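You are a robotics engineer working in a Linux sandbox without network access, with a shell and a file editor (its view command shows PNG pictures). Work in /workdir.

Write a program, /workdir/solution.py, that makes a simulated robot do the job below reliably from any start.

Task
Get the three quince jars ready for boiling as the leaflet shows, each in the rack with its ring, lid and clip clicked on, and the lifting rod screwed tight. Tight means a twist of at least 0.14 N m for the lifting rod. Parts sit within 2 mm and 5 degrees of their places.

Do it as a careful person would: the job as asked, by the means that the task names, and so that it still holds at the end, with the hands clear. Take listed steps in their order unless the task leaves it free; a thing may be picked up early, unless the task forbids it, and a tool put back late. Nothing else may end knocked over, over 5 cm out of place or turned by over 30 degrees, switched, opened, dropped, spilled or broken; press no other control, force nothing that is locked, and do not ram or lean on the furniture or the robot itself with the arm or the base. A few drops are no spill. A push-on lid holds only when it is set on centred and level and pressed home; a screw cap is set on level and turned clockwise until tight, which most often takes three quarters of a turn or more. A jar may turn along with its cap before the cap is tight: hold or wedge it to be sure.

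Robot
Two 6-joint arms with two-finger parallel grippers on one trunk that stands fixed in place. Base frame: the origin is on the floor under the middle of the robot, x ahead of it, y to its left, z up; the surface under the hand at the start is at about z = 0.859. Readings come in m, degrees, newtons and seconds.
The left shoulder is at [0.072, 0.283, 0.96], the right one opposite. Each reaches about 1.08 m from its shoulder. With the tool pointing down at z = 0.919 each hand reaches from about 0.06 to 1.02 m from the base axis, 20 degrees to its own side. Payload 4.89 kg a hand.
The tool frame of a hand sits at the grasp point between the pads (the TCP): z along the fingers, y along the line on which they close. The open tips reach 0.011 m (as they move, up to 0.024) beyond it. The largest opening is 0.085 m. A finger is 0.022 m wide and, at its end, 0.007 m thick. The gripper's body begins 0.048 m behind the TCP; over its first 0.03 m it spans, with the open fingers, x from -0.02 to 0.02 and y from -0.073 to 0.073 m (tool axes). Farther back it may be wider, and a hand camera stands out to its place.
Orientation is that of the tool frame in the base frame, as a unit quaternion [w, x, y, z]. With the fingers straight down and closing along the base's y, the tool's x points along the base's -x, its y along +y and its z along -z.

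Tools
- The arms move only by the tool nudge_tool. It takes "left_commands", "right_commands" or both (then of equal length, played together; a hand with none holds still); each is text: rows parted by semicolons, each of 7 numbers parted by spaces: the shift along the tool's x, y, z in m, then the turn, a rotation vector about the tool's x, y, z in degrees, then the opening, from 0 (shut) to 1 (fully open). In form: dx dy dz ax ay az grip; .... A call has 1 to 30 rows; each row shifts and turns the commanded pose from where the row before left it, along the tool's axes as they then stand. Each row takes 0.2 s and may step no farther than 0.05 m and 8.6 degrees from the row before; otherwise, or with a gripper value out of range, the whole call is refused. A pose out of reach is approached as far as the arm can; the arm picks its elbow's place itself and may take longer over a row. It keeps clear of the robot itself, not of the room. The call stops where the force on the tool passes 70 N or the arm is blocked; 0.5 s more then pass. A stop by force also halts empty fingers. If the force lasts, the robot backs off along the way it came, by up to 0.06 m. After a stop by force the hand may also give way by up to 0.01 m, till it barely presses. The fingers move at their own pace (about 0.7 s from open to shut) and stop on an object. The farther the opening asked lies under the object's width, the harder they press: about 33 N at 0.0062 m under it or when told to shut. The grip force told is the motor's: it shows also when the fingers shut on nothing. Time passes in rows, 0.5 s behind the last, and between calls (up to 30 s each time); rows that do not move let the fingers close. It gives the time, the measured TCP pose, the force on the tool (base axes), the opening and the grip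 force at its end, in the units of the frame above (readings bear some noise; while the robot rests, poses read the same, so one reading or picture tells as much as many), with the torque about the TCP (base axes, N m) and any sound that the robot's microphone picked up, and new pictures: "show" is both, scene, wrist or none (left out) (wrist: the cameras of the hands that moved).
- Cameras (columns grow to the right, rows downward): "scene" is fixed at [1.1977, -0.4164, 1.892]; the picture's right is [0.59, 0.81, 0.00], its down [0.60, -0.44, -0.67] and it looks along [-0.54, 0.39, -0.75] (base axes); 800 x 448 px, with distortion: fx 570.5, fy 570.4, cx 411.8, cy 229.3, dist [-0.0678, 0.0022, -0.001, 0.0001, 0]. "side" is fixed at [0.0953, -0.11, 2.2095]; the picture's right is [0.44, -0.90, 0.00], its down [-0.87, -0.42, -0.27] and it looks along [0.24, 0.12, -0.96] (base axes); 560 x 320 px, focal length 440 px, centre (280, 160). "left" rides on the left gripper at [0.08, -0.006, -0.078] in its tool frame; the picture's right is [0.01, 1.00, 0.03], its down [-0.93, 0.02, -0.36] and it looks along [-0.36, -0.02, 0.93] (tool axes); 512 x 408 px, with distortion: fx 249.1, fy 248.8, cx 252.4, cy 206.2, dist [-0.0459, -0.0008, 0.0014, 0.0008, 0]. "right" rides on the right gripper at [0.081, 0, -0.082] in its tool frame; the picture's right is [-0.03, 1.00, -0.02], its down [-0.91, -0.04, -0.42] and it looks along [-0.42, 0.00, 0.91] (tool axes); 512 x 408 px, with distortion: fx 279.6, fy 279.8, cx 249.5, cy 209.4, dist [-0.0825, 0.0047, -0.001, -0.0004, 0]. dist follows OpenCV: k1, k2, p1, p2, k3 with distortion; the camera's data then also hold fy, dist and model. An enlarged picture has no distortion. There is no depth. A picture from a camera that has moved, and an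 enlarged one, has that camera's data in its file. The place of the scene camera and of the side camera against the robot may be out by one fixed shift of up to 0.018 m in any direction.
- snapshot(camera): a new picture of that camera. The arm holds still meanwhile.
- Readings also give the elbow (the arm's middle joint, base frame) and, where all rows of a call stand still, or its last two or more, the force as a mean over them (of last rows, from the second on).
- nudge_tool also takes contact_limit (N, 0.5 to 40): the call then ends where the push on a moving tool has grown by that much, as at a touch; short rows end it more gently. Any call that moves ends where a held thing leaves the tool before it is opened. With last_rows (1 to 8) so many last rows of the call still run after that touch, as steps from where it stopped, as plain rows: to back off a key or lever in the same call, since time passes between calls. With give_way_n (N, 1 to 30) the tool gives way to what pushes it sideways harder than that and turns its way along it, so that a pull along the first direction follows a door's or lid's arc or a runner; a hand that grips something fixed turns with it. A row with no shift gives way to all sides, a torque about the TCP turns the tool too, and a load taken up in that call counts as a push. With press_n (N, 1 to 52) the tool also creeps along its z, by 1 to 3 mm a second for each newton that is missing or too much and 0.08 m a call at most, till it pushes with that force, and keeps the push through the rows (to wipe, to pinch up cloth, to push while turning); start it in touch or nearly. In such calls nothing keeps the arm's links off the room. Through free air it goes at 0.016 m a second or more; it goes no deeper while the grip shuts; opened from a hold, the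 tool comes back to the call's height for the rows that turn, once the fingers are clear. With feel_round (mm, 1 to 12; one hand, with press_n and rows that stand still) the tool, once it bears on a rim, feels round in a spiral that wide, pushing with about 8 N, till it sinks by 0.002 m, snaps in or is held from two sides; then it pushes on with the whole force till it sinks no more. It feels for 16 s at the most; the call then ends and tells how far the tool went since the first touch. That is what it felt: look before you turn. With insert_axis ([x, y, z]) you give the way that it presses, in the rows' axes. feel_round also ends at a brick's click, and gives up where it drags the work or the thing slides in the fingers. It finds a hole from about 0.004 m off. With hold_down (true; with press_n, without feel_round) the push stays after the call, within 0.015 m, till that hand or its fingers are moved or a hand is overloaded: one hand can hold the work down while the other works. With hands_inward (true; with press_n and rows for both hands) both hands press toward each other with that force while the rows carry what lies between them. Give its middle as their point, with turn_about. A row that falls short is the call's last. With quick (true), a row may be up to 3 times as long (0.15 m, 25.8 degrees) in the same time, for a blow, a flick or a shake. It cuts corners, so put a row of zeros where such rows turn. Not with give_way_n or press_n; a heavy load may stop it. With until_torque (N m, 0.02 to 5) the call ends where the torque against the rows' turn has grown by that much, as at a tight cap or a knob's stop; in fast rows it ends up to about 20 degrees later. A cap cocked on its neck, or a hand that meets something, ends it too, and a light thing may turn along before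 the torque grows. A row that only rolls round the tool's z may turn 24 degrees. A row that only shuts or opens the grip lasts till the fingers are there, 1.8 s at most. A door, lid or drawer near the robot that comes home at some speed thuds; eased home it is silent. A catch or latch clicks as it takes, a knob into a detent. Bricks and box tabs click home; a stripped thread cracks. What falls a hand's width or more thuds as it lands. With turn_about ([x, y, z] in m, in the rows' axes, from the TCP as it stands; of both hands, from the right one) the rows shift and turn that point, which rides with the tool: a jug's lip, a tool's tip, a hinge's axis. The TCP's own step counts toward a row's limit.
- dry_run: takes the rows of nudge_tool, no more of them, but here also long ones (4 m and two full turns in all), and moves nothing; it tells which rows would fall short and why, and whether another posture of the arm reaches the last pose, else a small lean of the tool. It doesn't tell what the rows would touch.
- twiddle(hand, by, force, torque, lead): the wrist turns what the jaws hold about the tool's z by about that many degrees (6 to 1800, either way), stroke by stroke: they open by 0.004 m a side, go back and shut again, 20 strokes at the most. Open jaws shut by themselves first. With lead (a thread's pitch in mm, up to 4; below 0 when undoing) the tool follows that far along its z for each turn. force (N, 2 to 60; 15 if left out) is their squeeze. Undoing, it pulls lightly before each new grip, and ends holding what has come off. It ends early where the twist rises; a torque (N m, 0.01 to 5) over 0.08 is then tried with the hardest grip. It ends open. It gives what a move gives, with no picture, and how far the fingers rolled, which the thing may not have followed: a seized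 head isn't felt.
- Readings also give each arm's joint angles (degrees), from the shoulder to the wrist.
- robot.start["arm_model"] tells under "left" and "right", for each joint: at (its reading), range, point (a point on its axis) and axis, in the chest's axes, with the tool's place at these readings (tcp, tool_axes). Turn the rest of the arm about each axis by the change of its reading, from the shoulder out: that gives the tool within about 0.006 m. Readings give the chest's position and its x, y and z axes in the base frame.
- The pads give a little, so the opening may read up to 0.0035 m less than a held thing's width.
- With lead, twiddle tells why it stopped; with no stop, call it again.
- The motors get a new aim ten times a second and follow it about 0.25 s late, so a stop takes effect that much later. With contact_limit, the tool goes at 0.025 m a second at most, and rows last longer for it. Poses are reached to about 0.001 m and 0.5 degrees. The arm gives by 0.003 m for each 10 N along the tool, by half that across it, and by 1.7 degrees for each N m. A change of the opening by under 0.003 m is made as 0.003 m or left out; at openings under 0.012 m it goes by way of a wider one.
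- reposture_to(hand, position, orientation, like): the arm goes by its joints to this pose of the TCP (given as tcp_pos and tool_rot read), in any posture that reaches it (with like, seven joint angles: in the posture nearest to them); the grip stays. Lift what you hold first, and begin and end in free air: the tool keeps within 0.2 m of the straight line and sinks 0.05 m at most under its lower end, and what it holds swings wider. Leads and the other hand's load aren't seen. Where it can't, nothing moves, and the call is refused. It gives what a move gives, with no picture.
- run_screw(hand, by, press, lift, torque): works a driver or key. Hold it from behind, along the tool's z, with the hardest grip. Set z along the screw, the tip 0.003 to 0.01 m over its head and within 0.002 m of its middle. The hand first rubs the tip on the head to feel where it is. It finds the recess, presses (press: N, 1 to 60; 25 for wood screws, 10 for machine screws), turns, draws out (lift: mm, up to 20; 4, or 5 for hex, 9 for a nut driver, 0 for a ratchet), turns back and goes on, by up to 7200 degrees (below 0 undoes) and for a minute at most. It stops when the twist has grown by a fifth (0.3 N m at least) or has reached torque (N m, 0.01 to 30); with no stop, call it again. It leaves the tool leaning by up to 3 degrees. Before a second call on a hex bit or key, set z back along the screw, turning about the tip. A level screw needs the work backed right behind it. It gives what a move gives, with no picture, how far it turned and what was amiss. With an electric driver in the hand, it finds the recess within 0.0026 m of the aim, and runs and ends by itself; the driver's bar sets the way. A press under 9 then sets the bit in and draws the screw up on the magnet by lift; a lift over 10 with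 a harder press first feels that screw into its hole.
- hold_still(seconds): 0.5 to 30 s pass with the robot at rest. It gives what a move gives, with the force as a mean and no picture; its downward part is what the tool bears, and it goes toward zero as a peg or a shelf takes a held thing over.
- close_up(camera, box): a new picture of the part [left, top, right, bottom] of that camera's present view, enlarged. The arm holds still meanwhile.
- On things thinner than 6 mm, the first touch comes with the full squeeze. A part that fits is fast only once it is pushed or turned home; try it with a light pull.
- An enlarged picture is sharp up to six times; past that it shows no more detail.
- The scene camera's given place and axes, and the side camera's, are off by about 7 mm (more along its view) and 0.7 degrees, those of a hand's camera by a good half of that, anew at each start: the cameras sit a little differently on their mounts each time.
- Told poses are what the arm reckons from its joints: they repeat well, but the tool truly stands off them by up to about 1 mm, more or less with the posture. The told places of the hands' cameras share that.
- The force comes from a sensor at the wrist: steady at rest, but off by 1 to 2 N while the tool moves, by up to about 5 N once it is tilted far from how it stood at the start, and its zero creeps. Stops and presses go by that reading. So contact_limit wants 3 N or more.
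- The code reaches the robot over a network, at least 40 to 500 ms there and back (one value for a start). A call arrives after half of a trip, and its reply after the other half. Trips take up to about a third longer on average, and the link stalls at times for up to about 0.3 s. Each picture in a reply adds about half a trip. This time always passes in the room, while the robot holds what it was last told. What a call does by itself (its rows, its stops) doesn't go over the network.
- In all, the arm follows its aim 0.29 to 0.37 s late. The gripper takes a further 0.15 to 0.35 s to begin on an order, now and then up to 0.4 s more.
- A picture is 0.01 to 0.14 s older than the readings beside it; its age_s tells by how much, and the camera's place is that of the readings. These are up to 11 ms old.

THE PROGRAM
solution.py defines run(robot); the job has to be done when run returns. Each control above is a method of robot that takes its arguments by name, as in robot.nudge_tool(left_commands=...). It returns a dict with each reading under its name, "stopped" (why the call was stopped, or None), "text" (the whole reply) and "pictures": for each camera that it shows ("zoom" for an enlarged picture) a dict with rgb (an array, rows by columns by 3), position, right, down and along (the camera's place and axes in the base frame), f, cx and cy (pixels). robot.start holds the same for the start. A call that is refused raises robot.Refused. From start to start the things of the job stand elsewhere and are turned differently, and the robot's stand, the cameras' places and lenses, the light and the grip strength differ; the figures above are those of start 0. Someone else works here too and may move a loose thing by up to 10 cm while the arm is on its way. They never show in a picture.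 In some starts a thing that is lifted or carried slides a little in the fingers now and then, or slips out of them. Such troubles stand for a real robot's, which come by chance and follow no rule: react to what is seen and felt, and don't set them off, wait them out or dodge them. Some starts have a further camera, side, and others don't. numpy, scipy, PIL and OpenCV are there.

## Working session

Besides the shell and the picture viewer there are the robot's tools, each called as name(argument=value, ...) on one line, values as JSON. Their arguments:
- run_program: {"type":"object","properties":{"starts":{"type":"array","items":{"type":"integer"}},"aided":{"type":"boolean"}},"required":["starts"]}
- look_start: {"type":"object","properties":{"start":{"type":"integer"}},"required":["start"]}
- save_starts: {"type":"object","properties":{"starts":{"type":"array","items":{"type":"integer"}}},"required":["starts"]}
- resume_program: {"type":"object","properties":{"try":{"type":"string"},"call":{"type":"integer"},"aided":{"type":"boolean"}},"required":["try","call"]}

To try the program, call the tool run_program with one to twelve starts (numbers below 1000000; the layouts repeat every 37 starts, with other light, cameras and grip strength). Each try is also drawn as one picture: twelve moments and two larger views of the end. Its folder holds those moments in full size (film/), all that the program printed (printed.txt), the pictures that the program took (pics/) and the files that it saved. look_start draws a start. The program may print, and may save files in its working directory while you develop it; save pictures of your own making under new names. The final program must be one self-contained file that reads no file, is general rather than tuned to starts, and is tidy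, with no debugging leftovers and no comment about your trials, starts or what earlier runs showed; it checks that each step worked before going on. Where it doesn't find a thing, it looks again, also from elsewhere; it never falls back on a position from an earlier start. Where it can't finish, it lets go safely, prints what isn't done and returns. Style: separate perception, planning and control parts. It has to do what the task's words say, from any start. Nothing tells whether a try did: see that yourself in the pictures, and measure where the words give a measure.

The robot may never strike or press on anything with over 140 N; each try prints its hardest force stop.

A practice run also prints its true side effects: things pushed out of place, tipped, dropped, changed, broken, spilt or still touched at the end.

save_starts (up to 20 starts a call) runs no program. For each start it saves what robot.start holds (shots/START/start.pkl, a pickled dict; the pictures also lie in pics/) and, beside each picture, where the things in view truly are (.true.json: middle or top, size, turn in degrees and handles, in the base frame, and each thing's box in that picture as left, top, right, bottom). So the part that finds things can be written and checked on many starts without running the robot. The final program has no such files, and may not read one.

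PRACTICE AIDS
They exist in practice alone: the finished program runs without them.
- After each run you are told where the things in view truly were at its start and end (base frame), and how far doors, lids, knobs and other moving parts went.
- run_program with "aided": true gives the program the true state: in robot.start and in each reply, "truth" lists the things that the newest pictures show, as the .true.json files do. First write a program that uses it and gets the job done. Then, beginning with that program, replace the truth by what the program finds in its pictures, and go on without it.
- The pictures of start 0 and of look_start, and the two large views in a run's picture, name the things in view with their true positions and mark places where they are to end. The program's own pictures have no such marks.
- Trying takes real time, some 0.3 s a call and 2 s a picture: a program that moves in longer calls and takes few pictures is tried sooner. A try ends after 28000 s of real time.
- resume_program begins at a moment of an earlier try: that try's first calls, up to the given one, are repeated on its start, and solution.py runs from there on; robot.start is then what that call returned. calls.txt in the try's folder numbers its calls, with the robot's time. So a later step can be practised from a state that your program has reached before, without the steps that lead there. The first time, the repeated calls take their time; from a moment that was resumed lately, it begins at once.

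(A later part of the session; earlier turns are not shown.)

```bash
cd /workdir && cat dev/src/d_*.py dev/src/e_*.py dev/src/h_*.py
```

```text
# ======================================================================================
# Perception: the rack, whose grid of holes also calibrates the hand cameras
# ======================================================================================

@dataclass
class Rack:
    """T lies in the middle of the plate's top face; `filled` lists the seats with a jar."""

    T: np.ndarray
    scale: float
    filled: tuple = ()

    @property
    def centre(self):
        return self.T[:3, 3]

    @property
    def table(self):
        return self.T[2, 3] - PLATE_HEIGHT * self.scale

    def sight_gaps(self, eye):
        """How far the line of sight to each hole stays from the collars and jars."""
        sight = apply(inverse(self.T), eye) / self.scale - RACK_HOLES
        heights = np.r_[np.linspace(0, COLLAR_HEIGHT, 5), np.linspace(25, 80, 6) * MM]
        through = RACK_HOLES[:, :2] + sight[:, :2] / sight[:, 2:] * heights[:, None, None]
        reach = norm(through[:, :, None] - SEATS[:, :2])
        collars = np.abs(reach[:5] - 29.3 * MM).min((0, 2)) - 1.7 * MM
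        return np.minimum(collars, reach[..., list(self.filled)].min((0, 2), initial=1) - 27 * MM)


def dark_dots(view, radius_px):
    """Centres of the round dark spots of about this radius."""
    level = np.log(view.rgb.astype(np.float32).mean(2) + 12)
    r = cv2.GaussianBlur(level, (0, 0), radius_px) - cv2.GaussianBlur(level, (0, 0), radius_px / 2)
    peak = (r == cv2.dilate(r, np.ones((5, 5)))) & (r > 0.06)
    y, x = np.array(np.nonzero(peak[2:-2, 2:-2])) + 2
    gx, gy = (r[y, x + 1] - r[y, x - 1]) / 2, (r[y + 1, x] - r[y - 1, x]) / 2
    xx, yy = r[y, x + 1] + r[y, x - 1] - 2 * r[y, x], r[y + 1, x] + r[y - 1, x] - 2 * r[y, x]
    xy = (r[y + 1, x + 1] + r[y - 1, x - 1] - r[y + 1, x - 1] - r[y - 1, x + 1]) / 4
    det = np.maximum(xx * yy - xy * xy, 1e-12)
    centres = np.c_[x - (yy * gx - xy * gy) / det, y - (xx * gy - xy * gx) / det]
    return centres[det > 0.17 * (xx + yy) ** 2]


def lattice_members(points, pitch):
    """Indices of the biggest patch of points that have square-grid neighbours."""
    gap, near = cKDTree(points).query(points, 5)
    step = points[near[:, 1:]] - points[:, None]
    good = np.abs(gap[:, 1:] / pitch - 1) < 0.16
    square = np.abs((np.exp(4j * np.arctan2(step[..., 1], step[..., 0])) * good).sum(1))
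    members = np.nonzero(square > 1.9)[0]
    if len(members) < 12:
        return members
    patches = cKDTree(points[members]).query_ball_point(points[members], 8 * pitch)
    return members[max(patches, key=len)]


def spot_rack(view, z, filled=()):
    """The rack as it appears in one view if its plate is at height z, or None."""
    pixel = view.pixel_size(view.on_plane(view.size / 2, z))
    dots = dark_dots(view, max(2.4 * MM / pixel, 1.5))
    if len(dots) < 25:
        return None
    points = view.on_plane(dots, z)[:, :2]
    patch = points[lattice_members(points, 0.965 * HOLE_PITCH)]
    if len(patch) < 20:
        return None
    middle = patch.mean(0)
    turns, pitches = np.meshgrid(np.arange(0, 90, 0.5), np.arange(0.82, 1.12, 0.005) * HOLE_PITCH)
    waves = [np.exp(2j * np.pi * (direction(turns + a)[..., :2] / pitches[..., None])
                    @ (patch - middle).T).mean(-1) for a in (0, 90)]
    best = np.unravel_index(np.argmax(np.abs(waves[0]) + np.abs(waves[1])), turns.shape)
    turn, pitch = turns[best], pitches[best]
    frame = rot(EZ, turn)[:2, :2]
    origin = middle + frame @ [np.angle(w[best]) for w in waves] * pitch / (2 * np.pi)
    grid = (points - origin) @ frame / pitch
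    grid = grid[(norm(grid - np.round(grid)) < 0.2) & (np.abs(grid).max(1) < 15)]
    seen = np.zeros((32, 32), bool)
    seen[tuple(np.round(grid).astype(int).T)] = True
    ranked = [(10, None), (10, None)]
    for i, j, quarter in itertools.product(range(-5, 6), range(-5, 6), range(4)):
        cells = (RACK_HOLES / HOLE_PITCH @ rot(EZ, 90 * quarter).T)[:, :2] + [i, j]
        found = seen[tuple(np.round(cells).astype(int).T)]
        T = pose(rot(EZ, turn + 90 * quarter), [*(origin + frame @ [i, j] * pitch), z])
        if found.sum() > 0.5 * len(patch):
            rack = Rack(T, pitch / HOLE_PITCH, filled)
            gaps = rack.sight_gaps(view.eye)
            ranked.append(((found & (gaps > -0.5 * MM)).sum() - (~found & (gaps > 2 * MM)).sum(), rack))
    ranked.sort(key=lambda entry: -entry[0])
    return ranked[0][1] if ranked[0][0] > ranked[1][0] + 7 else None


def match_holes(view, rack):
    """Pairs the holes of a rack that stands about there with the spots in the picture."""
    holes = RACK_HOLES[rack.sight_gaps(view.eye) > 2 * MM]
    pixel = view.pixel_size(rack.centre)
    dots = dark_dots(view, max(2.4 * MM / pixel, 1.5))
    if len(dots) < 8:
        return holes[:0], dots[:0]
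    expected = view.project(apply(rack.T, holes * rack.scale))
    gap, nearest = cKDTree(dots).query(expected)
    keep = gap < 4.5 * MM / pixel
    for limit in (2.0, 1.0, 0.6):
        if keep.sum() < 8:
            return holes[:0], dots[:0]
        basis = np.c_[expected, np.ones(len(expected))]
        trend = np.linalg.lstsq(basis[keep], dots[nearest[keep]], rcond=None)[0]
        gap, nearest = cKDTree(dots).query(basis @ trend)
        keep = gap < limit * MM / pixel
    return holes[keep], dots[nearest[keep]]


def fit_rack(views, guesses, rack, calibrating):
    """Fits the level rack to the holes in the views, and with it, when calibrating, its scale
    and the correction of the camera. Returns the rack, that correction and the views that fit."""
    sightings = [(view, *match_holes(view, guess)) for view, guess in zip(views, guesses) if guess]
    sightings = [entry for entry in sightings if len(entry[1]) >= 8]
    if not sightings:
        return rack, np.eye(4), 0

    def unpack(x):
        x = np.r_[x, np.zeros(11 - len(x))]
        T = rack.T @ small_pose([*x[:3], 0, 0, x[3]])
        return Rack(T, rack.scale + x[4], rack.filled), small_pose(x[5:])

    def misses(x):
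        fitted, fix = unpack(x)
        return [(view.project(apply(fitted.T, holes * fitted.scale), view.T @ fix) - dots)
                * view.pixel_size(rack.centre) / MM for view, holes, dots in sightings]

    x = least_squares(lambda x: np.r_[np.concatenate(misses(x)).ravel(), x[5:] / 0.03],
                      np.zeros(11 if calibrating else 4), loss="soft_l1", f_scale=0.3,
                      x_scale="jac").x
    return *unpack(x), sum(np.median(norm(miss)) < 1.0 for miss in misses(x))


def refit_rack(view, guess, known):
    """The rack of known size as this view has it near the guess, or None."""
    rack, _, fitting = fit_rack([view], [guess], Rack(guess.T, known.scale, known.filled), False)
    return rack if fitting else None


def calibrate(views, z):
    """The rack and the correction of the camera that took these views of it, or None."""
    guesses = [spot_rack(view, z) for view in views]
    if sum(guess is not None for guess in guesses) < 3:
        return None
    rack, fix, _ = fit_rack(views, guesses, next(guess for guess in guesses if guess), True)
    for view in views:
        view.T = view.T @ fix
    rack, finer, fitting = fit_rack(views, [rack] * len(views), rack, True)
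    return (rack, fix @ finer) if fitting >= max(len(views) - 1, 4) else None


# ======================================================================================
# Perception: finding the parts and fitting their outlines to the edges in the pictures
# ======================================================================================

def seen_outline(shape, T, view):
    """The edge points of a part that this view can show, and the directions across them."""
    points, tangents = shape.outline(apply(inverse(T), view.eye))
    points = apply(T, points)
    across = np.cross(unit(points - view.eye), tangents @ T[:3, :3].T)
    shows = (norm(across) > 0.25) & view.inside(view.project(points), 3)
    if shows.any() and not sample(view.free, view.project(points[shows])[None]).all():
        shows &= ~view.hidden(points)
    return points[shows], unit(across[shows])


def edge_offsets(view, points, across, reach):
    """For each point, how far off the likeliest edge lies, and how distinct that is (0 to 1)."""
    pixel = view.pixel_size(points.mean(0))
    reach = np.hypot(reach, pixel)
    steps = np.arange(-int(2 * reach / pixel) - 2, int(2 * reach / pixel) + 3)
    pixels = view.project(points)
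    normal = view.project(points + across * pixel) - pixels
    field = sample(view.edges, pixels[:, None] + normal[:, None] * steps[:, None])
    double = 2 * np.arctan2(normal[:, 1:], normal[:, :1])
    strength = np.sqrt(np.maximum(2 * (field[..., 0] * np.cos(double) + field[..., 1] * np.sin(double))
                                  - norm(field), 0))
    before, here, after = strength[:, :-2], strength[:, 1:-1], strength[:, 2:]
    offsets = (steps[1:-1] + 0.5 * (after - before) / np.maximum(2 * here - before - after, 1e-6)) * pixel
    peaks = here * (here >= before) * (here > after)
    best = np.arange(len(points)), (peaks / (peaks + 1.5) * np.exp(-0.5 * (offsets / reach) ** 2)).argmax(1)
    return offsets[best] * (peaks[best] > 0), peaks[best] ** 2 / (peaks[best] ** 2 + 1)


def agreement(shape, T, views):
    """The share of a part's outline that lies on edges in the views."""
    total, count = 0.0, 15.0
    for view in views:
        points, across = seen_outline(shape, T, view)
        if len(points):
            offsets, distinct = edge_offsets(view, points, across, 0.4 * MM)
            slack = np.hypot(0.6 * MM, 1.1 * view.pixel_size(T[:3, 3]))
            total, count = total + distinct @ np.exp(-(offsets / slack) ** 4), count + len(points)
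    return total / count


def fit_outline(shape, T, views, reach=3 * MM, freedom=np.eye(6)):
    """Moves a part until its outline lies on the edges within reach. The rows of `freedom`
    are the shifts and turns (base axes, about its middle) that it may make."""
    basis = freedom * [1, 1, 1, 30, 30, 30]
    for reach in np.geomspace(reach, 0.4 * MM, 4 + int(1.5 * reach / MM)):
        middle = apply(T, shape.middle)
        evidence = []
        for view in views:
            points, across = seen_outline(shape, T, view)
            if len(points):
                slack = np.hypot(0.6 * reach, 0.5 * view.pixel_size(middle))
                offsets, distinct = edge_offsets(view, points, across, reach)
                effect = np.c_[across, np.cross(points - middle, across)] @ basis.T
                evidence.append(np.c_[effect / slack, offsets / slack, distinct])
        if not evidence:
            break
        evidence = np.vstack(evidence)
        effect, offsets, distinct = evidence[:, :-2], evidence[:, -2], evidence[:, -1]
        change = np.zeros(len(basis))
        for _ in range(4):
            weighted = effect.T * distinct / (1 + (offsets - effect @ change) ** 2)
            change = np.linalg.solve(weighted @ effect + np.eye(len(basis)) / (2 * reach) ** 2,
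                                     weighted @ offsets)
        change = change @ basis
        if shape.round:
            change[3:] -= T[:3, 2] * (T[:3, 2] @ change[3:])
        T = shifted(small_pose(change) @ shifted(T, -middle), middle)
    return T


def best_fit(shape, T, views, reach=3 * MM):
    """Fits a part from several starts around T; returns the best (agreement, pose)."""
    def fitted(start, reach):
        result = fit_outline(shape, start, views, reach)
        if shape.round:
            result = pose(axes(result[:3, 2], x=T[:3, 0]), result[:3, 3])
        return agreement(shape, result, views), result

    best = max(fitted(T, reach), fitted(T, MM), key=lambda fit: fit[0])
    tilt = np.degrees(4.5 * MM / norm(shape.cloud - shape.middle).max())
    for _ in range(3):
        middle = apply(best[1], shape.middle)
        sight = axes(views[0].eye - middle)
        starts = [shifted(best[1], unit(view.eye - middle) * side * by * MM)
                  for view, by in ((views[0], 4), (views[-1], 6)) for side in (1, -1)]
        starts += [turned(best[1], rot(sight @ way, tilt), middle) for way in (EX, EY, -EX, -EY)]
        rival = max((fitted(start, 1.2 * MM) for start in starts), key=lambda fit: fit[0])
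        if rival[0] < best[0] + 0.005:
            break
        best = rival
    return best


def fit_held(shape, T, tool, views):
    """Fits a part that may have slid or swung between the pads; returns (agreement, pose)."""
    slides = itertools.product((0, -7, 7), (0, -6, 6, 12, 18), (0, -8, 8, -17, 17, -28, 28), (0,))
    twists = itertools.product((0,), (0, 6), (0, -12, 12), (-8, 8))
    fits = []
    for x, z, swing, twist in (*slides, *twists):
        start = turned(T, rot(tool[:3, 1], swing) @ rot(tool[:3, 2], twist), apply(tool, EZ * 15 * MM))
        fitted = fit_outline(shape, shifted(start, tool[:3, :3] @ [x * MM, 0, z * MM]), views)
        fits.append((agreement(shape, fitted, views) - apart(T, fitted, shape.cloud), fitted))
    return best_fit(shape, max(fits, key=lambda fit: fit[0])[1], views)


def colour_match(part, T, views):
    """How far the part's own colour stands out from its surroundings there, from 0 to 1."""
    if part.tint is None:
        return 1.0
    swatch, contrasts = apply(T, part.swatch), [0.0]
    for view in views:
        inner, outer = (np.median(np.log(sample(view.rgb, view.project(points)[None])[0] + 20.0) @ part.tint)
                        for points in (swatch, swatch.mean(0) + circle(0.042, n=24)))
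        contrasts += [inner - outer] * 2
    return float(np.clip(np.median(contrasts), 0, 1))


def seated(part, place, views):
    """The pose of a part that sits level at about this place, or None if none does."""
    score, T = best_fit(part.shape, place, views)
    offset = part.middle(T) - part.middle(place)
    if (score < 0.45 or norm(offset[:2]) > 2.5 * MM or abs(offset[2]) > 2 * MM
            or angle_between(T[:3, 2], EZ) > 5
            or all(colour_match(part, T, [view]) < 0.5 for view in views)):
        return None
    return fit_outline(part.shape, place, views, 2 * MM, np.eye(6)[:2])


class EdgeVolume:
    """For each cell of the space over the table and each of eight directions, how well the
    views agree that a level edge runs there."""

    CELL = 3 * MM
    LAYERS = 56
    RIM = 28

    def __init__(self, views, low, high, table):
        self.views = views
        self.origin = np.array([*low, table]) - self.CELL * np.array([self.RIM, self.RIM, 0])
        size = 2 * (np.ceil((np.array(high) - low) / self.CELL).astype(int) + 2 * self.RIM)
        grain = self.CELL / 2
        plans = [self.plan_of(view, table, grain) for view in views]
        self.cells = np.zeros((8, self.LAYERS, size[1] // 2, size[0] // 2), np.uint8)
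        for layer in range(self.LAYERS):
            total = np.zeros((size[1], size[0], 3), np.float32)
            for view, plan in zip(views, plans):
                shrink = 1 - layer * self.CELL / (view.eye[2] - table)
                corner = (view.eye - self.origin)[:2] / grain - shrink * (len(plan) // 2)
                a = np.clip(corner, 0, size - 1).astype(int)
                b = np.clip(corner + shrink * len(plan), a + 1, size).astype(int)
                total[a[1]:b[1], a[0]:b[0]] += cv2.warpAffine(
                    plan, np.c_[np.eye(2) * shrink, corner - a], tuple(b - a))
            x, y, count = cv2.split(total)
            x, y = x / (count + 0.5), y / (count + 0.5)
            for k, (c, s, _) in enumerate(direction(np.arange(8) * 45.0)):
                level = np.clip(8 * (c * x + s * y), 0, 6).astype(np.uint8)
                self.cells[k, layer] = cv2.dilate(level, np.ones((3, 3)))[::2, ::2]

    @staticmethod
    def plan_of(view, table, grain):
        """The view's edges laid flat on the table around the point under the camera."""
        half = int(1.1 * (view.eye[2] - table) / grain)
        grid = (np.array([*(view.eye[:2] - half * grain), table]), EX * grain, EY * grain, [2 * half] * 2)
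        blur = 0.4 * grain / view.pixel_size(view.on_plane(view.size / 2, table))
        field = edge_field(view.warp(cv2.GaussianBlur(view.rgb, (0, 0), blur), *grid), 0.5)
        valid = cv2.erode(view.warp(view.free, *grid), np.ones((5, 5))).astype(np.float32)
        return np.dstack([field * (valid / (norm(field) + 2))[..., None], valid])

    def matches(self, shape, R, highest):
        """The best places, as (score, pose), for a part turned by R whose lowest point lies
        at most so high over the table."""
        points, tangents = shape.outline(shape.middle + np.array([-0.05, 0.01, 0.3]) @ R)
        points, tangents = (points - shape.middle) @ R.T, tangents @ R.T
        turns = np.round((heading(tangents.T) + 90) / 22.5).astype(int) % 8
        level = np.abs(tangents[:, 2]) < 0.75
        weights = np.cumsum(level / np.sqrt(np.bincount(turns, level)[turns] + 4))
        chosen = np.searchsorted(weights, (np.arange(42) + 0.5) / 42 * weights[-1])
        rise = -EZ * ((shape.cloud - shape.middle) @ R[2]).min()
        steps = np.round((points[chosen] + rise) / self.CELL).astype(int) + [self.RIM, self.RIM, 0]
        nz = min(int(highest / self.CELL) + 1, self.LAYERS - steps[:, 2].max())
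        ny, nx = np.array(self.cells.shape[2:]) - 2 * self.RIM
        total = np.zeros((nz, ny, nx), np.uint8)
        for (x, y, z), k in zip(steps, turns[chosen]):
            total += self.cells[k, z:z + nz, y:y + ny, x:x + nx]
        best, found = total.max(0), []
        around = cv2.dilate(best, cv2.circle(np.zeros((11, 11), np.uint8), (5, 5), 5, 1))
        best = cv2.subtract(best, around // 2)
        for _ in range(8):
            _, score, _, (x, y) = cv2.minMaxLoc(best)
            place = self.origin + self.CELL * np.array([x + self.RIM, y + self.RIM, total[:, y, x].argmax()])
            found.append((score / 252, pose(R, place + rise - R @ shape.middle)))
            cv2.circle(best, (x, y), 8, 0, -1)
        return found

    def find(self, part, count, taken, highest=0.1):
        """So many likely poses of such parts, as (quality, pose) and the best first, leaving out
        the `taken` places. Several may belong to the same part."""
        shape, tried, found = part.shape, [], []
        matches = [match for R in part.rests for match in self.matches(shape, R, highest)]
        for score, T in sorted(matches, key=lambda match: -match[0]):
            middle = part.middle(T)
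            if len(tried) == count:
                break
            if (sum(norm(middle - other) < 0.025 for other in tried) < 6
                    and all(norm(middle - other) > 0.012 for other in taken)):
                tried.append(middle)
                views = [view for view in self.views if view.inside(view.project(middle), 20)
                         and sample(view.free, view.project(middle)[None, None]).all()]
                views = sorted(views, key=lambda view: norm(view.eye - middle))[:6]
                T = fit_outline(shape, T, views)
                quality = (score + agreement(shape, T, views)) * (0.5 + 0.5 * colour_match(part, T, views))
                if all(norm(part.middle(T) - other) > 0.012 for other in taken):
                    found.append((quality, T))
        return sorted(found, key=lambda entry: -entry[0])


def surroundings(views, part, T, table, scale):
    """Points of what stands around a part, and of the board's face, from three views of it."""
    view, board = views[1], table + BOARD_HEIGHT * scale
    middle = apply(T, part.shape.middle)
    own = cKDTree(view.project(apply(T, part.shape.cloud)))

    def foreign(points, margin):
        return points[own.query(view.project(points))[0] * view.pixel_size(middle) > margin]

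    points = foreign(stereo_points(view, views[::2], 0.11, 0.45), 5 * MM)
    points = points[(points[:, 2] > board + 4 * MM) & (norm(points - middle) < 0.2)]
    points = points[cKDTree(points).query_ball_point(points, 6 * MM, return_length=True) > 4]
    x, y = np.mgrid[-27:28, -27:28].reshape(2, -1) * 3 * MM
    face = foreign(np.c_[x + middle[0], y + middle[1], np.full(len(x), board)], 3 * MM)
    blue = [sample(v.levels(1.0), v.project(face)[None])[0] @ [-1, 0, 1] > -0.05 for v in views]
    return np.vstack([points, face[np.all(blue, 0)]])


# ======================================================================================
# Planning: what an arm reaches, and its ways round what stands on the table
# ======================================================================================

class Arm:
    """The geometry of one arm. A tool pose is described by its place, the direction of the
    fingers and the roll of the last joint, so that ways never cross that joint's stop."""

    MAX_ROLL = 173.5
    TRUNK_FRONT = 0.24
    THICKNESS = 0.15

    def __init__(self, model, chest):
        points, joint_axes = np.array(model["point"]) + chest, np.array(model["axis"])
        across = joint_axes[1]
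        self.base = points[0]
        self.offset = (points[5] - self.base) @ across
        self.length = sum(norm(np.cross(points[b] - points[a], across)) for a, b in ((1, 3), (3, 4)))
        self.wrist_link = abs((points[6] - points[5]) @ joint_axes[5])
        self.hand_length = abs((model["tcp"] + chest - points[5]) @ joint_axes[6])

    def wrist(self, place, fingers):
        """The direction of the wrist link, that of the elbow's axis, and the way from the arm's
        base to the end of the forearm."""
        centre = place - fingers * self.hand_length - self.base
        swing = np.degrees(np.arcsin(np.clip(self.offset / norm(centre[:2]), -1, 1)))
        across = direction(heading(centre) - swing + 90)
        link = unit(np.cross(fingers, across))
        return link, across, centre - across * self.offset - link * self.wrist_link

    def roll(self, T):
        link = self.wrist(T[:3, 3], T[:3, 2])[0]
        return np.degrees(np.arctan2(-link @ T[:3, 1], -link @ T[:3, 0]))

    def pose(self, place, fingers, roll):
        link = self.wrist(place, fingers)[0]
        return pose(axes(fingers, x=-link) @ rot(EZ, -roll), place)

    def reaches(self, T):
        _, across, end = self.wrist(T[:3, 3], T[:3, 2])
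        return (0.22 < norm(end) / self.length < 0.985 and abs(across @ T[:3, 2]) < 0.93
                and abs(self.roll(T)) < self.MAX_ROLL and T[0, 3] > self.TRUNK_FRONT)

    def spine(self, T):
        """Points along the middle of the forearm, the wrist and the back of the hand."""
        link, across, end = self.wrist(T[:3, 3], T[:3, 2])
        elbow = (end + unit(np.cross(end, across)) * np.sqrt(max(self.length ** 2 - end @ end, 0))) / 2
        pieces = [self.base + elbow, end - elbow, across * self.offset, link * self.wrist_link, T[:3, 2] * 0.1]
        return walk(np.cumsum(pieces, axis=0), 0.02)[0]

    def between(self, a, b):
        """Poses on the way from a to b, near enough to each other for one row each."""
        rolls = self.roll(a), self.roll(b)
        turn = abs(rolls[1] - rolls[0]) + angle_between(a[:3, 2], b[:3, 2])
        turn = min(turn, norm(rotvec(a[:3, :3].T @ b[:3, :3]))) if turn < 120 else turn
        count = int(max(norm(b[:3, 3] - a[:3, 3]) / 0.044, turn / 7.5)) + 1
        return [self.pose(a[:3, 3] * (1 - k) + b[:3, 3] * k, unit(a[:3, 2] * (1 - k) + b[:3, 2] * k),
                          rolls[0] * (1 - k) + rolls[1] * k) for k in np.arange(1, count + 1) / count]
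```

```bash
cd /workdir && cat dev/src/i_*.py dev/src/k_*.py
```

```text
class Setback(Exception):
    """A step could not be planned or did not work. It may be tried again."""


class NoWay(Setback):
    """A hand can't get where it was to go."""


@dataclass
class Load:
    """A part in a hand. T is its pose in the tool frame, and `source` the pose that it lay in."""

    part: Part
    grip: Grip
    T: np.ndarray
    width: float
    source: np.ndarray
    setbacks: int = 0


def crowding(room):
    """The cost of leaving no more room than this."""
    return 6 * np.exp(-room / (3 * MM)) + np.exp(-room / (15 * MM))


class Planner:
    """Chooses poses and ways. A hand that travels is over everything but the `tall` points."""

    TRAVEL_HEIGHT = 0.125
    MARGIN = 0.025

    def __init__(self):
        self.table = NOMINAL_TABLE
        self.tall = np.empty((0, 3))

    def note_tall(self, points):
        points = np.vstack([self.tall, points[points[:, 2] > self.table + self.TRAVEL_HEIGHT - 0.01]])
        self.tall = points[np.unique(np.round(points / 0.008), axis=0, return_index=True)[1]]

    def forget_tall(self, points):
        self.tall = self.tall[cKDTree(points).query(self.tall)[0] > 0.02]

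    def headroom(self, hand, T):
        return apply(T, box_cloud(hand.boxes))[:, 2].min() - self.table - self.TRAVEL_HEIGHT

    def raised(self, hand, T, way=EZ):
        """The pose, moved that way as far as is needed to be at travelling height."""
        return shifted(T, way / way[2] * max(-self.headroom(hand, T), 0))

    def room(self, hand, T):
        """How far a hand and its arm are from tall things and from the other arm."""
        other = hand.other
        arms = norm(hand.arm.spine(T)[:, None] - other.arm.spine(other.aim)).min() - Arm.THICKNESS
        points = np.vstack([self.tall, apply(other.aim, box_cloud(other.boxes))])
        return min(clearance(T, hand.boxes, points), arms)

    def free(self, hand, T):
        return hand.arm.reaches(T) and self.room(hand, T) > self.MARGIN

    def route(self, hand, goal):
        """Poses that lead up, across and to the goal, by a detour where there is need."""
        def leg(a, b):
            way = [self.raised(hand, T) for T in hand.arm.between(a, b)]
            return way if all(self.room(hand, T) > wanted for T in way) else None

        start, end = (self.raised(hand, T) for T in (hand.aim, goal))
        offsets = sorted(itertools.product((0, -0.06, -0.14), (0, 0.1 * hand.side, -0.06 * hand.side),
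                                           (0, 0.06, 0.2)), key=norm)
        for margin in (self.MARGIN, self.MARGIN / 2):
            wanted = min(margin, self.room(hand, start), self.room(hand, end)) - 5 * MM
            if way := leg(start, end):
                return [start, *way, goal]
            outs, ins = ([T for T in (shifted(stop, offset) for offset in offsets)
                          if hand.arm.reaches(T) and leg(stop, T)] for stop in (start, end))
            for (_, a), (_, b) in sorted(itertools.product(enumerate(outs), enumerate(ins)),
                                         key=lambda pair: pair[0][0] + pair[1][0]):
                if way := leg(a, b):
                    return [start, a, *way, end, goal]
        raise NoWay(f"the {hand.name} hand has no free way")

    def vantage(self, hand, poses, point):
        """The poses, swung together about the point and lifted till all are free, or none."""
        hinge = np.cross(EZ, hand.arm.base - point)
        changes = itertools.product(range(0, 31, 5), np.arange(0, 0.19, 0.03))
        for lean, lift in sorted(changes, key=lambda change: change[0] / 200 + change[1]):
            moved = [self.raised(hand, shifted(turned(T, rot(hinge, lean), point), EZ * lift)) for T in poses]
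            if all(self.free(hand, T) for T in moved):
                return moved
        return []

    def side_view(self, hand, point, headings, slant, nearest, obstacles):
        """A list of at most one pose that looks down at the point at a slant, from the first of
        the headings that has a clear line of sight, else from the first that is in reach."""
        lean = slant - angle_between(hand.mount[:3, 2], EZ)

        def blocked(towards):
            along = (obstacles - point) @ rot(EZ, towards) @ rot(EY, slant)
            return ((along[:, 2] > 0.02) & (norm(along[:, :2]) < 0.015)).sum() > 3

        for towards in sorted(headings, key=blocked):
            R = rot(EZ, towards + 180) @ rot(EY, -lean) @ DOWN
            T = hand.viewpoint(point, R, nearest)
            T = self.raised(hand, T, -(T @ hand.mount)[:3, 2])
            if self.free(hand, T):
                return [T]
        return []

    def grip(self, hand, part, T, obstacles, later_cost):
        """The best way to pick the part up from there, as (grip, tool pose, opening).
        `later_cost` tells how awkward a grip will be for fitting the part."""
        options = []
        for grip in part.grips:
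            goal = T @ grip.T
            lean = angle_between(goal[:3, 2], -EZ)
            if lean < 5:
                goal = turned(goal, rot(np.cross(EZ, goal[:3, 2]), lean),
                              apply(goal, EZ * tip_reach(grip.width)))
            if lean < 52 and hand.arm.reaches(goal) and hand.arm.reaches(backed(goal, 0.11)):
                cost = grip.cost + lean / 30 + abs(hand.arm.roll(goal)) / 300
                options += [(cost + rank / 2, grip, goal, grip.width + 2 * gap)
                            for rank, gap in enumerate(grip.gaps)]
        least, best = crowding(-4 * MM), None
        for cost, grip, goal, opening in sorted(options, key=lambda option: option[0]):
            if cost >= least:
                break
            boxes = np.vstack([gripper_boxes(grip.width)[:2], gripper_boxes(opening)])
            lifted = shifted(goal, EZ * 4 * MM)
            cost += crowding(min(clearance(lifted, boxes, obstacles, 0.02),
                                 clearance(goal, boxes, self.tall) - 0.012,
                                 apply(lifted, box_cloud(boxes))[:, 2].min() - self.table))
            if cost < least:
                cost += later_cost(grip)
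            if cost < least:
                least, best = cost, (grip, goal, opening)
        if best is None:
            raise Setback(f"there is no room to grip the {part.name}")
        return best

    def handover(self, giver, placing, rack):
        """How the other hand takes the load over, with the hands in a V over the giver's side of
        the table. Returns the giver's pose and the other hand's grip."""
        load, taker = giver.load, giver.other
        fingers = box_cloud(np.vstack([gripper_boxes(load.width + gap) for gap in (0, 0.016)]))
        options = []
        for grip in load.part.grips:
            X = load.T @ grip.T
            if grip.placing == placing and angle_between(X[:3, 2], EZ) > 50:
                room = clearance(X, gripper_boxes(grip.width + 2 * grip.gaps[0]), fingers)
                if room > 2 * MM:
                    options.append((grip.cost + crowding(room), grip, X))
        layouts = itertools.product((0, -20, 20, -40, 40), (0, -0.06, 0.06, -0.12, -0.18),
                                    (0, -0.06, -0.12, -0.2), (0, 0.1, 0.2))
        options = [(cost + abs(swing) / 60 + 8 * norm(offset), grip, X, swing, offset)
                   for swing, *offset in layouts
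                   for cost, grip, X in sorted(options, key=lambda option: option[0])[:12]]
        for _, grip, X, swing, (x, y, z) in sorted(options, key=lambda option: option[0]):
            R = axes(-EZ, x=direction(swing - 90 * giver.side)) @ axes(EZ + X[:3, 2], x=EZ - X[:3, 2]).T
            T = pose(R, rack.centre + [x, giver.side * (0.2 + y), 0])
            T = shifted(T, EZ * (z + 0.01 - min(self.headroom(giver, T), self.headroom(taker, T @ X))))
            if all(hand.arm.reaches(P) and abs(hand.arm.roll(P)) < 150
                   and clearance(P, hand.boxes, self.tall) > self.MARGIN
                   for hand, goal in ((giver, T), (taker, T @ X)) for P in (goal, backed(goal, 0.08))):
                return T, grip
        raise Setback(f"there is no way to hand the {load.part.name} over")

    def placing(self, hand, load, seat, obstacles):
        """The turn that this hand would give the load on its seat, as (cost, turn or None).
        Where there is room and reach, it is that of the leaflet."""
        grip = load.grip if load.grip.placing else load.part.grips[0]
        tool = inverse(load.T) if load.grip.placing else grip.T
        boxes = gripper_boxes(grip.width + 2 * grip.gaps[0])
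        rise = self.table + self.TRAVEL_HEIGHT - apply(seat, load.part.shape.cloud)[:, 2].min()
        options = [(np.inf, None)]
        for yaw in range(0, 360, 5):
            turn = pose(rot(EZ, yaw))
            goal = seat @ turn @ tool
            roll = abs(hand.arm.roll(goal))
            if roll < 171 and hand.arm.reaches(goal) and hand.arm.reaches(shifted(goal, EZ * rise)):
                room = min(clearance(goal, boxes, obstacles), clearance(goal, boxes, self.tall) - 0.012)
                if room > 2 * MM:
                    cost = abs(wrap(yaw, load.part.period)) / 5 + crowding(room) + roll / 200
                    options.append((cost, turn))
        return min(options, key=lambda option: option[0])


# ======================================================================================
# Control: the two hands
# ======================================================================================

PARKING_HEIGHT = NOMINAL_TABLE + 0.36


class Astray(Setback):
    """A part is not where it should be, but near this place."""

    def __init__(self, part, place, how):
        super().__init__(f"the {part.name} {how}")
        self.part, self.place = part, place


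class Missing(Setback):
    """A part was not found, however wide the search."""


class RackMoved(Setback):
    """The rack has to be looked for again."""


class Link:
    """The robot, its newest readings, and whether it has heard something click."""

    def __init__(self, robot):
        self.robot = robot
        self.reply = robot.start
        self.clicked = False

    def call(self, tool, **arguments):
        reply = getattr(self.robot, tool)(**arguments)
        if "left_tcp_pos" in reply:
            self.reply = reply
        self.clicked |= bool(re.search(r"heard.*(snap|click)", reply["text"]))
        return reply


class Hand:
    """One arm with its gripper and camera. `aim` follows the pose that was last commanded."""

    def __init__(self, link, planner, name):
        self.link, self.planner, self.name = link, planner, name
        self.side = 1 if name == "left" else -1
        self.aim = self.tool
        self.opening = min(self.width, FULL_OPENING)
        start = link.robot.start
        self.arm = Arm(start["arm_model"][name], np.array(start["chest position"]))
        self.other = None
        self.load = None
        self.fix = np.eye(4)
        self.lens = View(start["pictures"][name])
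        self.mount = inverse(self.tool) @ self.lens.told

    def read(self, what):
        return np.array(self.link.reply[f"{self.name}_{what}"], float)

    @property
    def tool(self):
        R = Rotation.from_quat(np.roll(self.read("tool_rot"), -1)).as_matrix()
        return pose(R, self.read("tcp_pos"))

    @property
    def width(self):
        return float(self.read("grip_width"))

    @property
    def boxes(self):
        """Boxes that cover the hand and its load."""
        boxes = gripper_boxes(self.width)
        if self.load:
            cloud = apply(self.load.T, self.load.part.shape.cloud)
            boxes = np.vstack([boxes, [[cloud.min(0), cloud.max(0)]]])
        return boxes

    def rows(self, goals, step, turn):
        """The straight way through the goals, as (row, pose after it)."""
        rows, last = [], self.aim
        for goal in goals:
            start = last
            shift, spin = goal[:3, 3] - start[:3, 3], rotvec(start[:3, :3].T @ goal[:3, :3])
            count = int(np.ceil(max(norm(shift) / step, norm(spin) / turn, 1)))
            for share in np.arange(1, count + 1) / count:
                here = pose(start[:3, :3] @ rot(spin, norm(spin) * share),
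                            start[:3, 3] + shift * share)
                change = inverse(last) @ here
                numbers = [*change[:3, 3], *rotvec(change[:3, :3]), self.opening / FULL_OPENING]
                rows.append((" ".join(f"{n:.6f}" for n in numbers), here))
                last = here
        return rows

    def move(self, *goals, step=0.049, turn=8.5, opening=None, **options):
        """Goes through the goals; returns why it was stopped, or None."""
        if opening is not None:
            self.opening = float(np.clip(opening, 0, FULL_OPENING))
        rows = self.rows(goals, step, turn)
        for first in range(0, len(rows), 30):
            batch = rows[first:first + 30]
            commands = {f"{self.name}_commands": ";".join(row for row, _ in batch)}
            reply = self.link.call("nudge_tool", **commands, **options)
            stopped, self.aim = reply["stopped"], batch[-1][1]
            lag = inverse(self.aim) @ self.tool
            if stopped or norm(lag[:3, 3]) > 1.5 * MM or norm(rotvec(lag[:3, :3])) > 0.6:
                self.aim = self.tool
            if self.load and self.width < 0.4 * self.load.width or "left the tool" in (stopped or ""):
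                self.lose_load()
            if stopped:
                return stopped
            if "out of reach" in reply["text"] and norm(lag[:3, 3]) > 5 * MM:
                raise NoWay(f"the {self.name} hand has fallen short")
        return None

    def lose_load(self):
        load, self.load = self.load, None
        if load:
            raise Astray(load.part, load.part.middle(self.tool @ load.T), "slipped out of the fingers")

    def travel(self, goal, opening=None):
        """Goes to the goal over and round what is on the table."""
        stopped = self.move(*self.planner.route(self, goal), step=0.025 if self.load else 0.049,
                            opening=opening)
        if stopped:
            raise Setback(f"the {self.name} hand was {stopped}")

    def park(self):
        """Makes room for the other hand."""
        goal = pose(DOWN, [0.42, 0.42 * self.side, PARKING_HEIGHT])
        if self.load:
            self.travel(pose(self.aim[:3, :3], [min(self.aim[0, 3], 0.6), 0.36 * self.side, self.aim[2, 3]]))
        elif apart(self.aim, goal, circle(0.1)) > 0.01 or self.opening < FULL_OPENING:
            self.travel(goal, FULL_OPENING)

    def feel(self, goal, step=5 * MM, limit=4):
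        """Goes straight to the goal, the last centimetre in small steps; tells whether it touched."""
        way = goal[:3, 3] - self.aim[:3, 3]
        goals = [shifted(goal, -unit(way) * back) for back in np.arange(0, min(norm(way), 0.01) + 1e-6, step)]
        return self.move(*goals[::-1], contact_limit=limit) is not None

    def withdraw(self):
        """Goes to travelling height: back along the fingers, or straight up with a load."""
        way = -self.aim[:3, 2] if self.aim[2, 2] < -0.5 and not self.load else EZ
        if self.planner.headroom(self, self.aim) < -MM:
            self.move(shifted(self.aim, way * 3 * MM), shifted(self.aim, way * 10 * MM),
                      self.planner.raised(self, shifted(self.aim, way * 10 * MM), way), step=0.02)

    def settle(self, goal):
        """Works off what is left between the measured pose and the goal."""
        for _ in range(3):
            miss = inverse(self.tool) @ goal
            shift, turn = miss[:3, 3], rotvec(miss[:3, :3])
            if norm(shift[:2]) < 0.55 * MM and norm(turn) < 0.5:
                return
            self.move(self.aim @ small_pose(0.6 * np.r_[shift, np.radians(turn)]))

    def press_till_click(self):
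        """Pushes down, harder and harder; tells whether something has clicked."""
        for force in (15, 25, 35, 44, 52):
            if not self.link.clicked:
                self.move(*[self.aim] * 5, press_n=force, insert_axis=(-self.aim[2, :3]).tolist())
        return self.link.clicked

    def twiddle(self, **options):
        """Turns what stands between the fingers, stroke by stroke; returns why it was stopped."""
        stopped = self.link.call("twiddle", hand=self.name, **options)["stopped"]
        self.aim, self.opening = self.tool, self.width
        return stopped

    def tighten(self, twist):
        """Turns what stands between the fingers clockwise, bearing down on it so that its base
        can't turn along, and lets go; tells whether it came to this twist."""
        opening = self.opening
        self.move(*self.arm.between(self.aim, self.arm.pose(self.aim[:3, 3], -EZ, 45)))
        self.grip(0)
        self.move(*[self.aim] * 5, press_n=12)
        rest, tight = self.read("torque")[2], False
        for _ in range(6):
            if not tight:
                missing = twist - abs(self.read("torque")[2] - rest)
                stopped = self.move(self.aim @ pose(rot(EZ, 15)), turn=0.75, press_n=12,
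                                    until_torque=max(missing, 0.03))
                tight = stopped is not None
        self.grip(opening)
        return tight

    def grip(self, opening):
        self.move(self.aim, opening=opening)
        return self.width

    def release(self):
        load, self.load = self.load, None
        self.grip(max(self.width, load.grip.width) + 2 * max(load.grip.gaps[0], 4 * MM))

    def look(self, point=None, radius=None):
        """A picture of the ball of this radius around the point, or of the whole view."""
        size = self.lens.size
        middle = half = size / 2
        if point is not None:
            camera = self.tool @ self.mount @ self.fix
            rim = point + circle(radius, n=12) @ axes(point - camera[:3, 3]).T
            pixels = self.lens.project(rim, camera)
            half = size / 2 * np.clip((np.ptp(pixels, axis=0) / size).max(), 1 / 6, 1)
            middle = np.clip((pixels.min(0) + pixels.max(0)) / 2, half, size - half)
        box = [int(round(n)) for n in (*(middle - half), *(middle + half))]
        picture = self.link.call("close_up", camera=self.name, box=box)["pictures"]["zoom"]
        return View(picture, self.fix, [(self.tool, gripper_boxes(self.width)[:-2]),
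                                        (self.other.tool, gripper_boxes(self.other.width))])

    def viewpoint(self, point, R, distance):
        """The tool pose of orientation R whose camera has the point in the middle."""
        camera = pose(R) @ self.mount
        return pose(R, point - camera[:3, 2] * distance - camera[:3, 3])
```

```bash
cd /workdir && cat dev/src/m_*.py
```

```text
# ======================================================================================
# Control: taking the cameras where they are needed
# ======================================================================================

@dataclass
class Sighting:
    """A loose part as a hand has seen it from near by."""

    hand: Hand
    part: Part
    T: np.ndarray
    views: list
    obstacles: np.ndarray


class Lookout:
    """Looks for things and keeps what it has found: the rack, the parts that are `fitted` to it
    (as part, seat and pose in the rack's frame), and `leads` to the places of loose parts."""

    def __init__(self, hands, planner):
        self.hands, self.planner = hands, planner
        self.rack = None
        self.fitted = []
        self.volumes = []
        self.leads = {}
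        self.vacated = []

    def fitted_cloud(self, leave_out=None):
        """Points of the parts on all seats but one."""
        clouds = [apply(self.rack.T @ T, part.shape.cloud) for part, seat, T in self.fitted if seat != leave_out]
        return np.vstack([np.empty((0, 3)), *clouds])

    @staticmethod
    def tour(hand, poses, point=None, radius=None):
        """Pictures from those of the poses that the hand can get to."""
        views = []
        for T in poses:
            with suppress(NoWay):
                hand.travel(T, FULL_OPENING)
                views.append(hand.look(point, radius))
        return views

    def scan_room(self):
        """Finds what stands so tall that the hands have to go round it."""
        for hand in self.hands:
            hand.move(pose(hand.aim[:3, :3], [*hand.aim[:2, 3], PARKING_HEIGHT]))
            hand.park()
        for hand in self.hands:
            for pitch, y in ((48, 0.16), (0, 0.1), (0, 0.38)):
                views = []
                for dx, dy, dz in ((0.025, 0, 0.05), (0, 0, 0), (0, 0.06, 0)):
                    hand.travel(pose(rot(EY, -pitch) @ DOWN, [0.52 + dx, hand.side * (y + dy), PARKING_HEIGHT + dz]))
                    views.append(hand.look())
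                self.planner.note_tall(stereo_points(views[1], views[::2], 0.18, 1.0))
            hand.park()

    def search_rack(self, hand):
        """The rack, as first seen from one of several places high over the table."""
        z = self.rack.centre[2] if self.rack else NOMINAL_TABLE + PLATE_HEIGHT
        hand.other.park()
        for height, y, x in itertools.product((0.32, 0.25), (0.05, 0.17, -0.07), (0.58, 0.48, 0.68)):
            over = pose(DOWN, [x, y, z + height])
            for view in self.tour(hand, self.planner.vantage(hand, [over], np.array([x, y, z]))):
                rack = spot_rack(view, z, self.rack.filled if self.rack else ())
                if rack and self.rack:
                    rack = refit_rack(view, rack, self.rack)
                if rack:
                    return rack
        raise Setback("the rack is not to be seen")

    def calibrate(self, hand):
        """Measures the rack, and how the hand's camera sits, from views all round."""
        centre = (self.rack or self.search_rack(hand)).centre
        hand.other.park()
        hand.fix, views = np.eye(4), []
        for yaw, bank, pitch, x, y, distance in (
                (0, 0, 0, 0.04, 0.09, 0.31), (0, -25, 0, 0.03, 0, 0.29), (-85, 0, 0, 0, -0.05, 0.29),
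                (0, 0, 0, 0.04, -0.09, 0.31), (0, 0, -20, 0.03, 0, 0.3), (85, 0, 0, 0, 0.05, 0.29),
                (0, 0, 0, 0.05, 0, 0.23)):
            R = rot(EX, hand.side * bank) @ rot(EY, pitch) @ rot(EZ, hand.side * yaw) @ DOWN
            T = hand.viewpoint(centre + [x, hand.side * y, 0], R, distance)
            views += self.tour(hand, self.planner.vantage(hand, [T], centre), centre, 0.1)
        result = calibrate(views, centre[2])
        if result is None:
            self.rack = None
            raise Setback("the rack could not be measured")
        self.rack, hand.fix = result
        self.planner.table = self.rack.table

    def survey(self, wide=False):
        """Takes pictures of the table on both sides of the rack."""
        self.volumes, self.leads, self.vacated = [], {}, []
        rows = np.arange(-0.25, 0.3, 0.13) if wide else np.array([-0.11, 0.03, 0.17])
        columns = np.arange(0.0, 0.62, 0.06) if wide else np.arange(0.05, 0.5, 0.06)
        for hand in self.hands[::-1]:
            hand.other.park()
            views = []
            for i, x in enumerate(rows):
                for j, y in enumerate(columns[::(-1) ** i]):
                    point = self.rack.centre + [x + 0.025 * (-1) ** j, hand.side * y, 0]
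                    views += self.tour(hand, self.planner.vantage(hand, [pose(DOWN, point + EZ * 0.2)], point))
            corners = self.rack.centre[:2] + np.array([(rows[0] - 0.13, columns[0] - 0.06),
                                                       (rows[-1] + 0.13, columns[-1] + 0.08)]) * [1, hand.side]
            self.volumes.append(EdgeVolume(views, corners.min(0), corners.max(0), self.planner.table))

    def taken(self, part):
        return [part.middle(self.rack.T @ T) for other, _, T in self.fitted if other is part]

    def strike_off(self, part, place):
        """Drops the leads to this place."""
        self.leads[part] = [lead for lead in self.leads.get(part, []) if norm(lead - place) > 0.02]

    def follow_up(self, part, place, first=True):
        """Notes a place at which to look for such a part."""
        self.strike_off(part, place)
        self.leads[part].insert(0 if first else len(self.leads[part]), place)

    def locate(self, part):
        """Finds a loose part: by the leads, then by a new survey, then by a wider one."""
        for wide in (None, False, True):
            if wide is not None:
                self.survey(wide)
            if part not in self.leads:
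                found = [entry for volume in self.volumes for entry in volume.find(part, 30, self.taken(part))]
                self.leads[part] = []
                for quality, T in sorted(found, key=lambda entry: entry[0]):
                    if quality > 0.6 and all(norm((part.middle(T) - p)[:2]) > 0.015 for p in self.vacated):
                        self.follow_up(part, part.middle(T))
                del self.leads[part][5:]
            while self.leads[part]:
                place = self.leads[part][0]
                self.follow_up(part, place, first=False)
                sighting = self.inspect(min(self.hands, key=lambda hand: norm(hand.arm.base - place)), part, place)
                self.strike_off(part, place)
                if sighting:
                    return sighting
        raise Missing(f"no loose {part.name} is to be seen")

    def inspect(self, hand, part, place):
        """Looks closely for such a part near the place; returns a Sighting or None."""
        table = self.planner.table
        hand.other.park()
        poses = [pose(DOWN, [place[0] + x, place[1] + y, table + 0.185])
                 for x, y in ((0.015, -0.05), (0.07, 0), (0.015, 0.05))]
        place = np.array([*place[:2], min(place[2], table + 0.05)])
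        views = self.tour(hand, self.planner.vantage(hand, poses, place), place, 0.11)
        if len(views) < 3:
            return None
        volume = EdgeVolume(views, place[:2] - 0.08, place[:2] + 0.08, table)
        found = [(quality - 4 * norm((part.middle(T) - place)[:2]), T)
                 for quality, T in volume.find(part, 18, self.taken(part)) if quality > 0.55]
        groups = []
        for _, T in sorted(found, key=lambda entry: -entry[0]):
            group = next((g for g in groups if norm(part.middle(T) - part.middle(g[0])) < 0.025), [])
            if not group:
                groups.append(group)
            group.append(T)
        return next(filter(None, (self.examine(hand, part, group, views) for group in groups[:3])), None)

    def examine(self, hand, part, guesses, overhead):
        """Adds views from two sides to those from overhead, and tests the guessed poses on all."""
        views, middle = list(overhead), part.middle(guesses[0])
        obstacles = surroundings(overhead, part, guesses[0], self.planner.table, self.rack.scale)
        for side in (1, -1):
            headings = [side * towards for towards in (115, 135, 95, 155, 75)]
            aside = self.planner.side_view(hand, middle, headings, 48, 0.24, obstacles)
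            views += self.tour(hand, aside, middle, part.radius + 0.015)
        score, T = max((best_fit(part.shape, T, views) for T in guesses), key=lambda fit: fit[0])
        if not self.convincing(part, score, T, views):
            return None
        self.planner.forget_tall(apply(T, part.shape.cloud))
        obstacles = surroundings(overhead, part, T, self.planner.table, self.rack.scale)
        return Sighting(hand, part, T, views, np.vstack([obstacles, self.fitted_cloud()]))

    def convincing(self, part, score, T, views):
        """Whether this is a loose part, and not just a likeness in what stands in the rack."""
        middle = part.middle(inverse(self.rack.T) @ T)
        over_seat = middle[2] - part.seat - part.shape.middle[2]
        inside = any(norm((middle - P[:3, 3])[:2]) < 0.02 and over_seat < (5 if other is part else -2) * MM
                     for other, _, P in self.fitted)
        return score > part.likeness and colour_match(part, T, views) > 0.3 and not inside

    def confirm(self, sighting):
        """Makes sure that the part still lies under the fingers."""
        hand, part, T = sighting.hand, sighting.part, sighting.T
        view = hand.look(part.middle(T), part.radius + 0.01)
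        seen = fit_outline(part.shape, T, [view], 2 * MM, np.eye(6)[:2])
        if agreement(part.shape, seen, [view]) < 0.3 or apart(seen, T, part.shape.cloud) > 3 * MM:
            raise Astray(part, part.middle(T), "is no longer where it was")
        return seen

    def measure_offered(self, giver, grip):
        """Measures the load as the hand sees it that is about to take it over."""
        taker, load = giver.other, giver.load
        T = giver.tool @ load.T
        ball = load.part.middle(T), load.part.radius + 0.02
        ready, views = backed(T @ grip.T, 0.075), []
        for side in (1, -1):
            poses = [turned(backed(ready, 0.03), rot(EZ, side * swing), ball[0]) for swing in (50, 35, 20)]
            views += self.tour(taker, [P for P in poses if self.planner.free(taker, P)][:1], *ball)
        taker.travel(ready, FULL_OPENING)
        views.append(taker.look(*ball))
        change = self.measure_load(giver, [*views, giver.look(*ball)])
        if not load.part.shape.round:
            load.T = inverse(giver.tool) @ best_fit(load.part.shape, giver.tool @ load.T, views)[1]
        return change

    def measure_load(self, hand, views):
        """Brings the load's pose up to date; returns by how much it has changed."""
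        load, before = hand.load, hand.load.T
        score, T = fit_held(load.part.shape, hand.tool @ load.T, hand.tool, views)
        if score < 0.3:
            hand.grip(0)
            raise Setback(f"the {load.part.name} can't be made out in the hand")
        load.T = inverse(hand.tool) @ T
        return apart(before, load.T, load.part.shape.cloud)

    def watch(self, hand, part, T, seat):
        """Views of a part at the rack, from its hand and, across the fingers, from the other one.
        That one looks from a second side if the part is hard to see or has given trouble."""
        def pictures(viewer):
            return viewer.look(self.rack.centre, 0.11), viewer.look(middle, part.radius + 0.02)

        watcher, middle = hand.other, part.middle(T)
        across = heading(hand.aim[:3, 1])
        headings = sorted(watcher.side * np.arange(40, 161, 10),
                          key=lambda a: max(abs(wrap(a - across, 180)), 20) + abs(abs(a) - 100) / 3)
        pairs = [pictures(hand)]
        doubtful = len(seen_outline(part.shape, T, pairs[0][1])[0]) < 25 or hand.load and hand.load.setbacks
        for _ in range(2 if doubtful else 1):
            for aside in self.planner.side_view(watcher, middle, headings, 55, 0.34, self.fitted_cloud(seat)):
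                if apart(aside, watcher.aim, circle(0.1)) > 0.03:
                    watcher.travel(aside, FULL_OPENING)
                pairs.append(pictures(watcher))
                headings = [a for a in headings if abs(wrap(a - heading(pairs[-1][1].eye - middle))) > 35]
        if len(pairs) < 2:
            raise Setback(f"the {watcher.name} hand can't get a view of the rack")
        return self.set_right(*zip(*pairs), seat)

    def set_right(self, overviews, views, seat):
        """The views of a seat, each set right by the holes in its overview of the rack. The rack
        is followed if it has moved."""
        spotted = [spot_rack(view, self.rack.centre[2], self.rack.filled) for view in overviews]
        guess = next(filter(None, spotted), self.rack)
        fits = [refit_rack(view, own or guess, self.rack) for view, own in zip(overviews, spotted)]
        rack = next(filter(None, fits), None)
        others = [*filter(None, fits)] if any(spotted) else [self.rack]
        limit = (7 if any(spotted) else 2.5) * MM
        if rack is None or any(apart(rack.T, other.T, SEATS) > limit for other in others):
            raise RackMoved("the rack is no longer where it was")
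        self.rack = rack
        jars = np.array([[SEATS[other] - [0.025, 0.025, 0], SEATS[other] + [0.025, 0.025, 0.075]]
                         for other in rack.filled if other != seat]) * rack.scale
        for view, fit in zip(views, fits):
            view.blockers.append((rack.T, jars))
            if fit:
                view.T = rack.T @ inverse(fit.T) @ view.T
        return views
```

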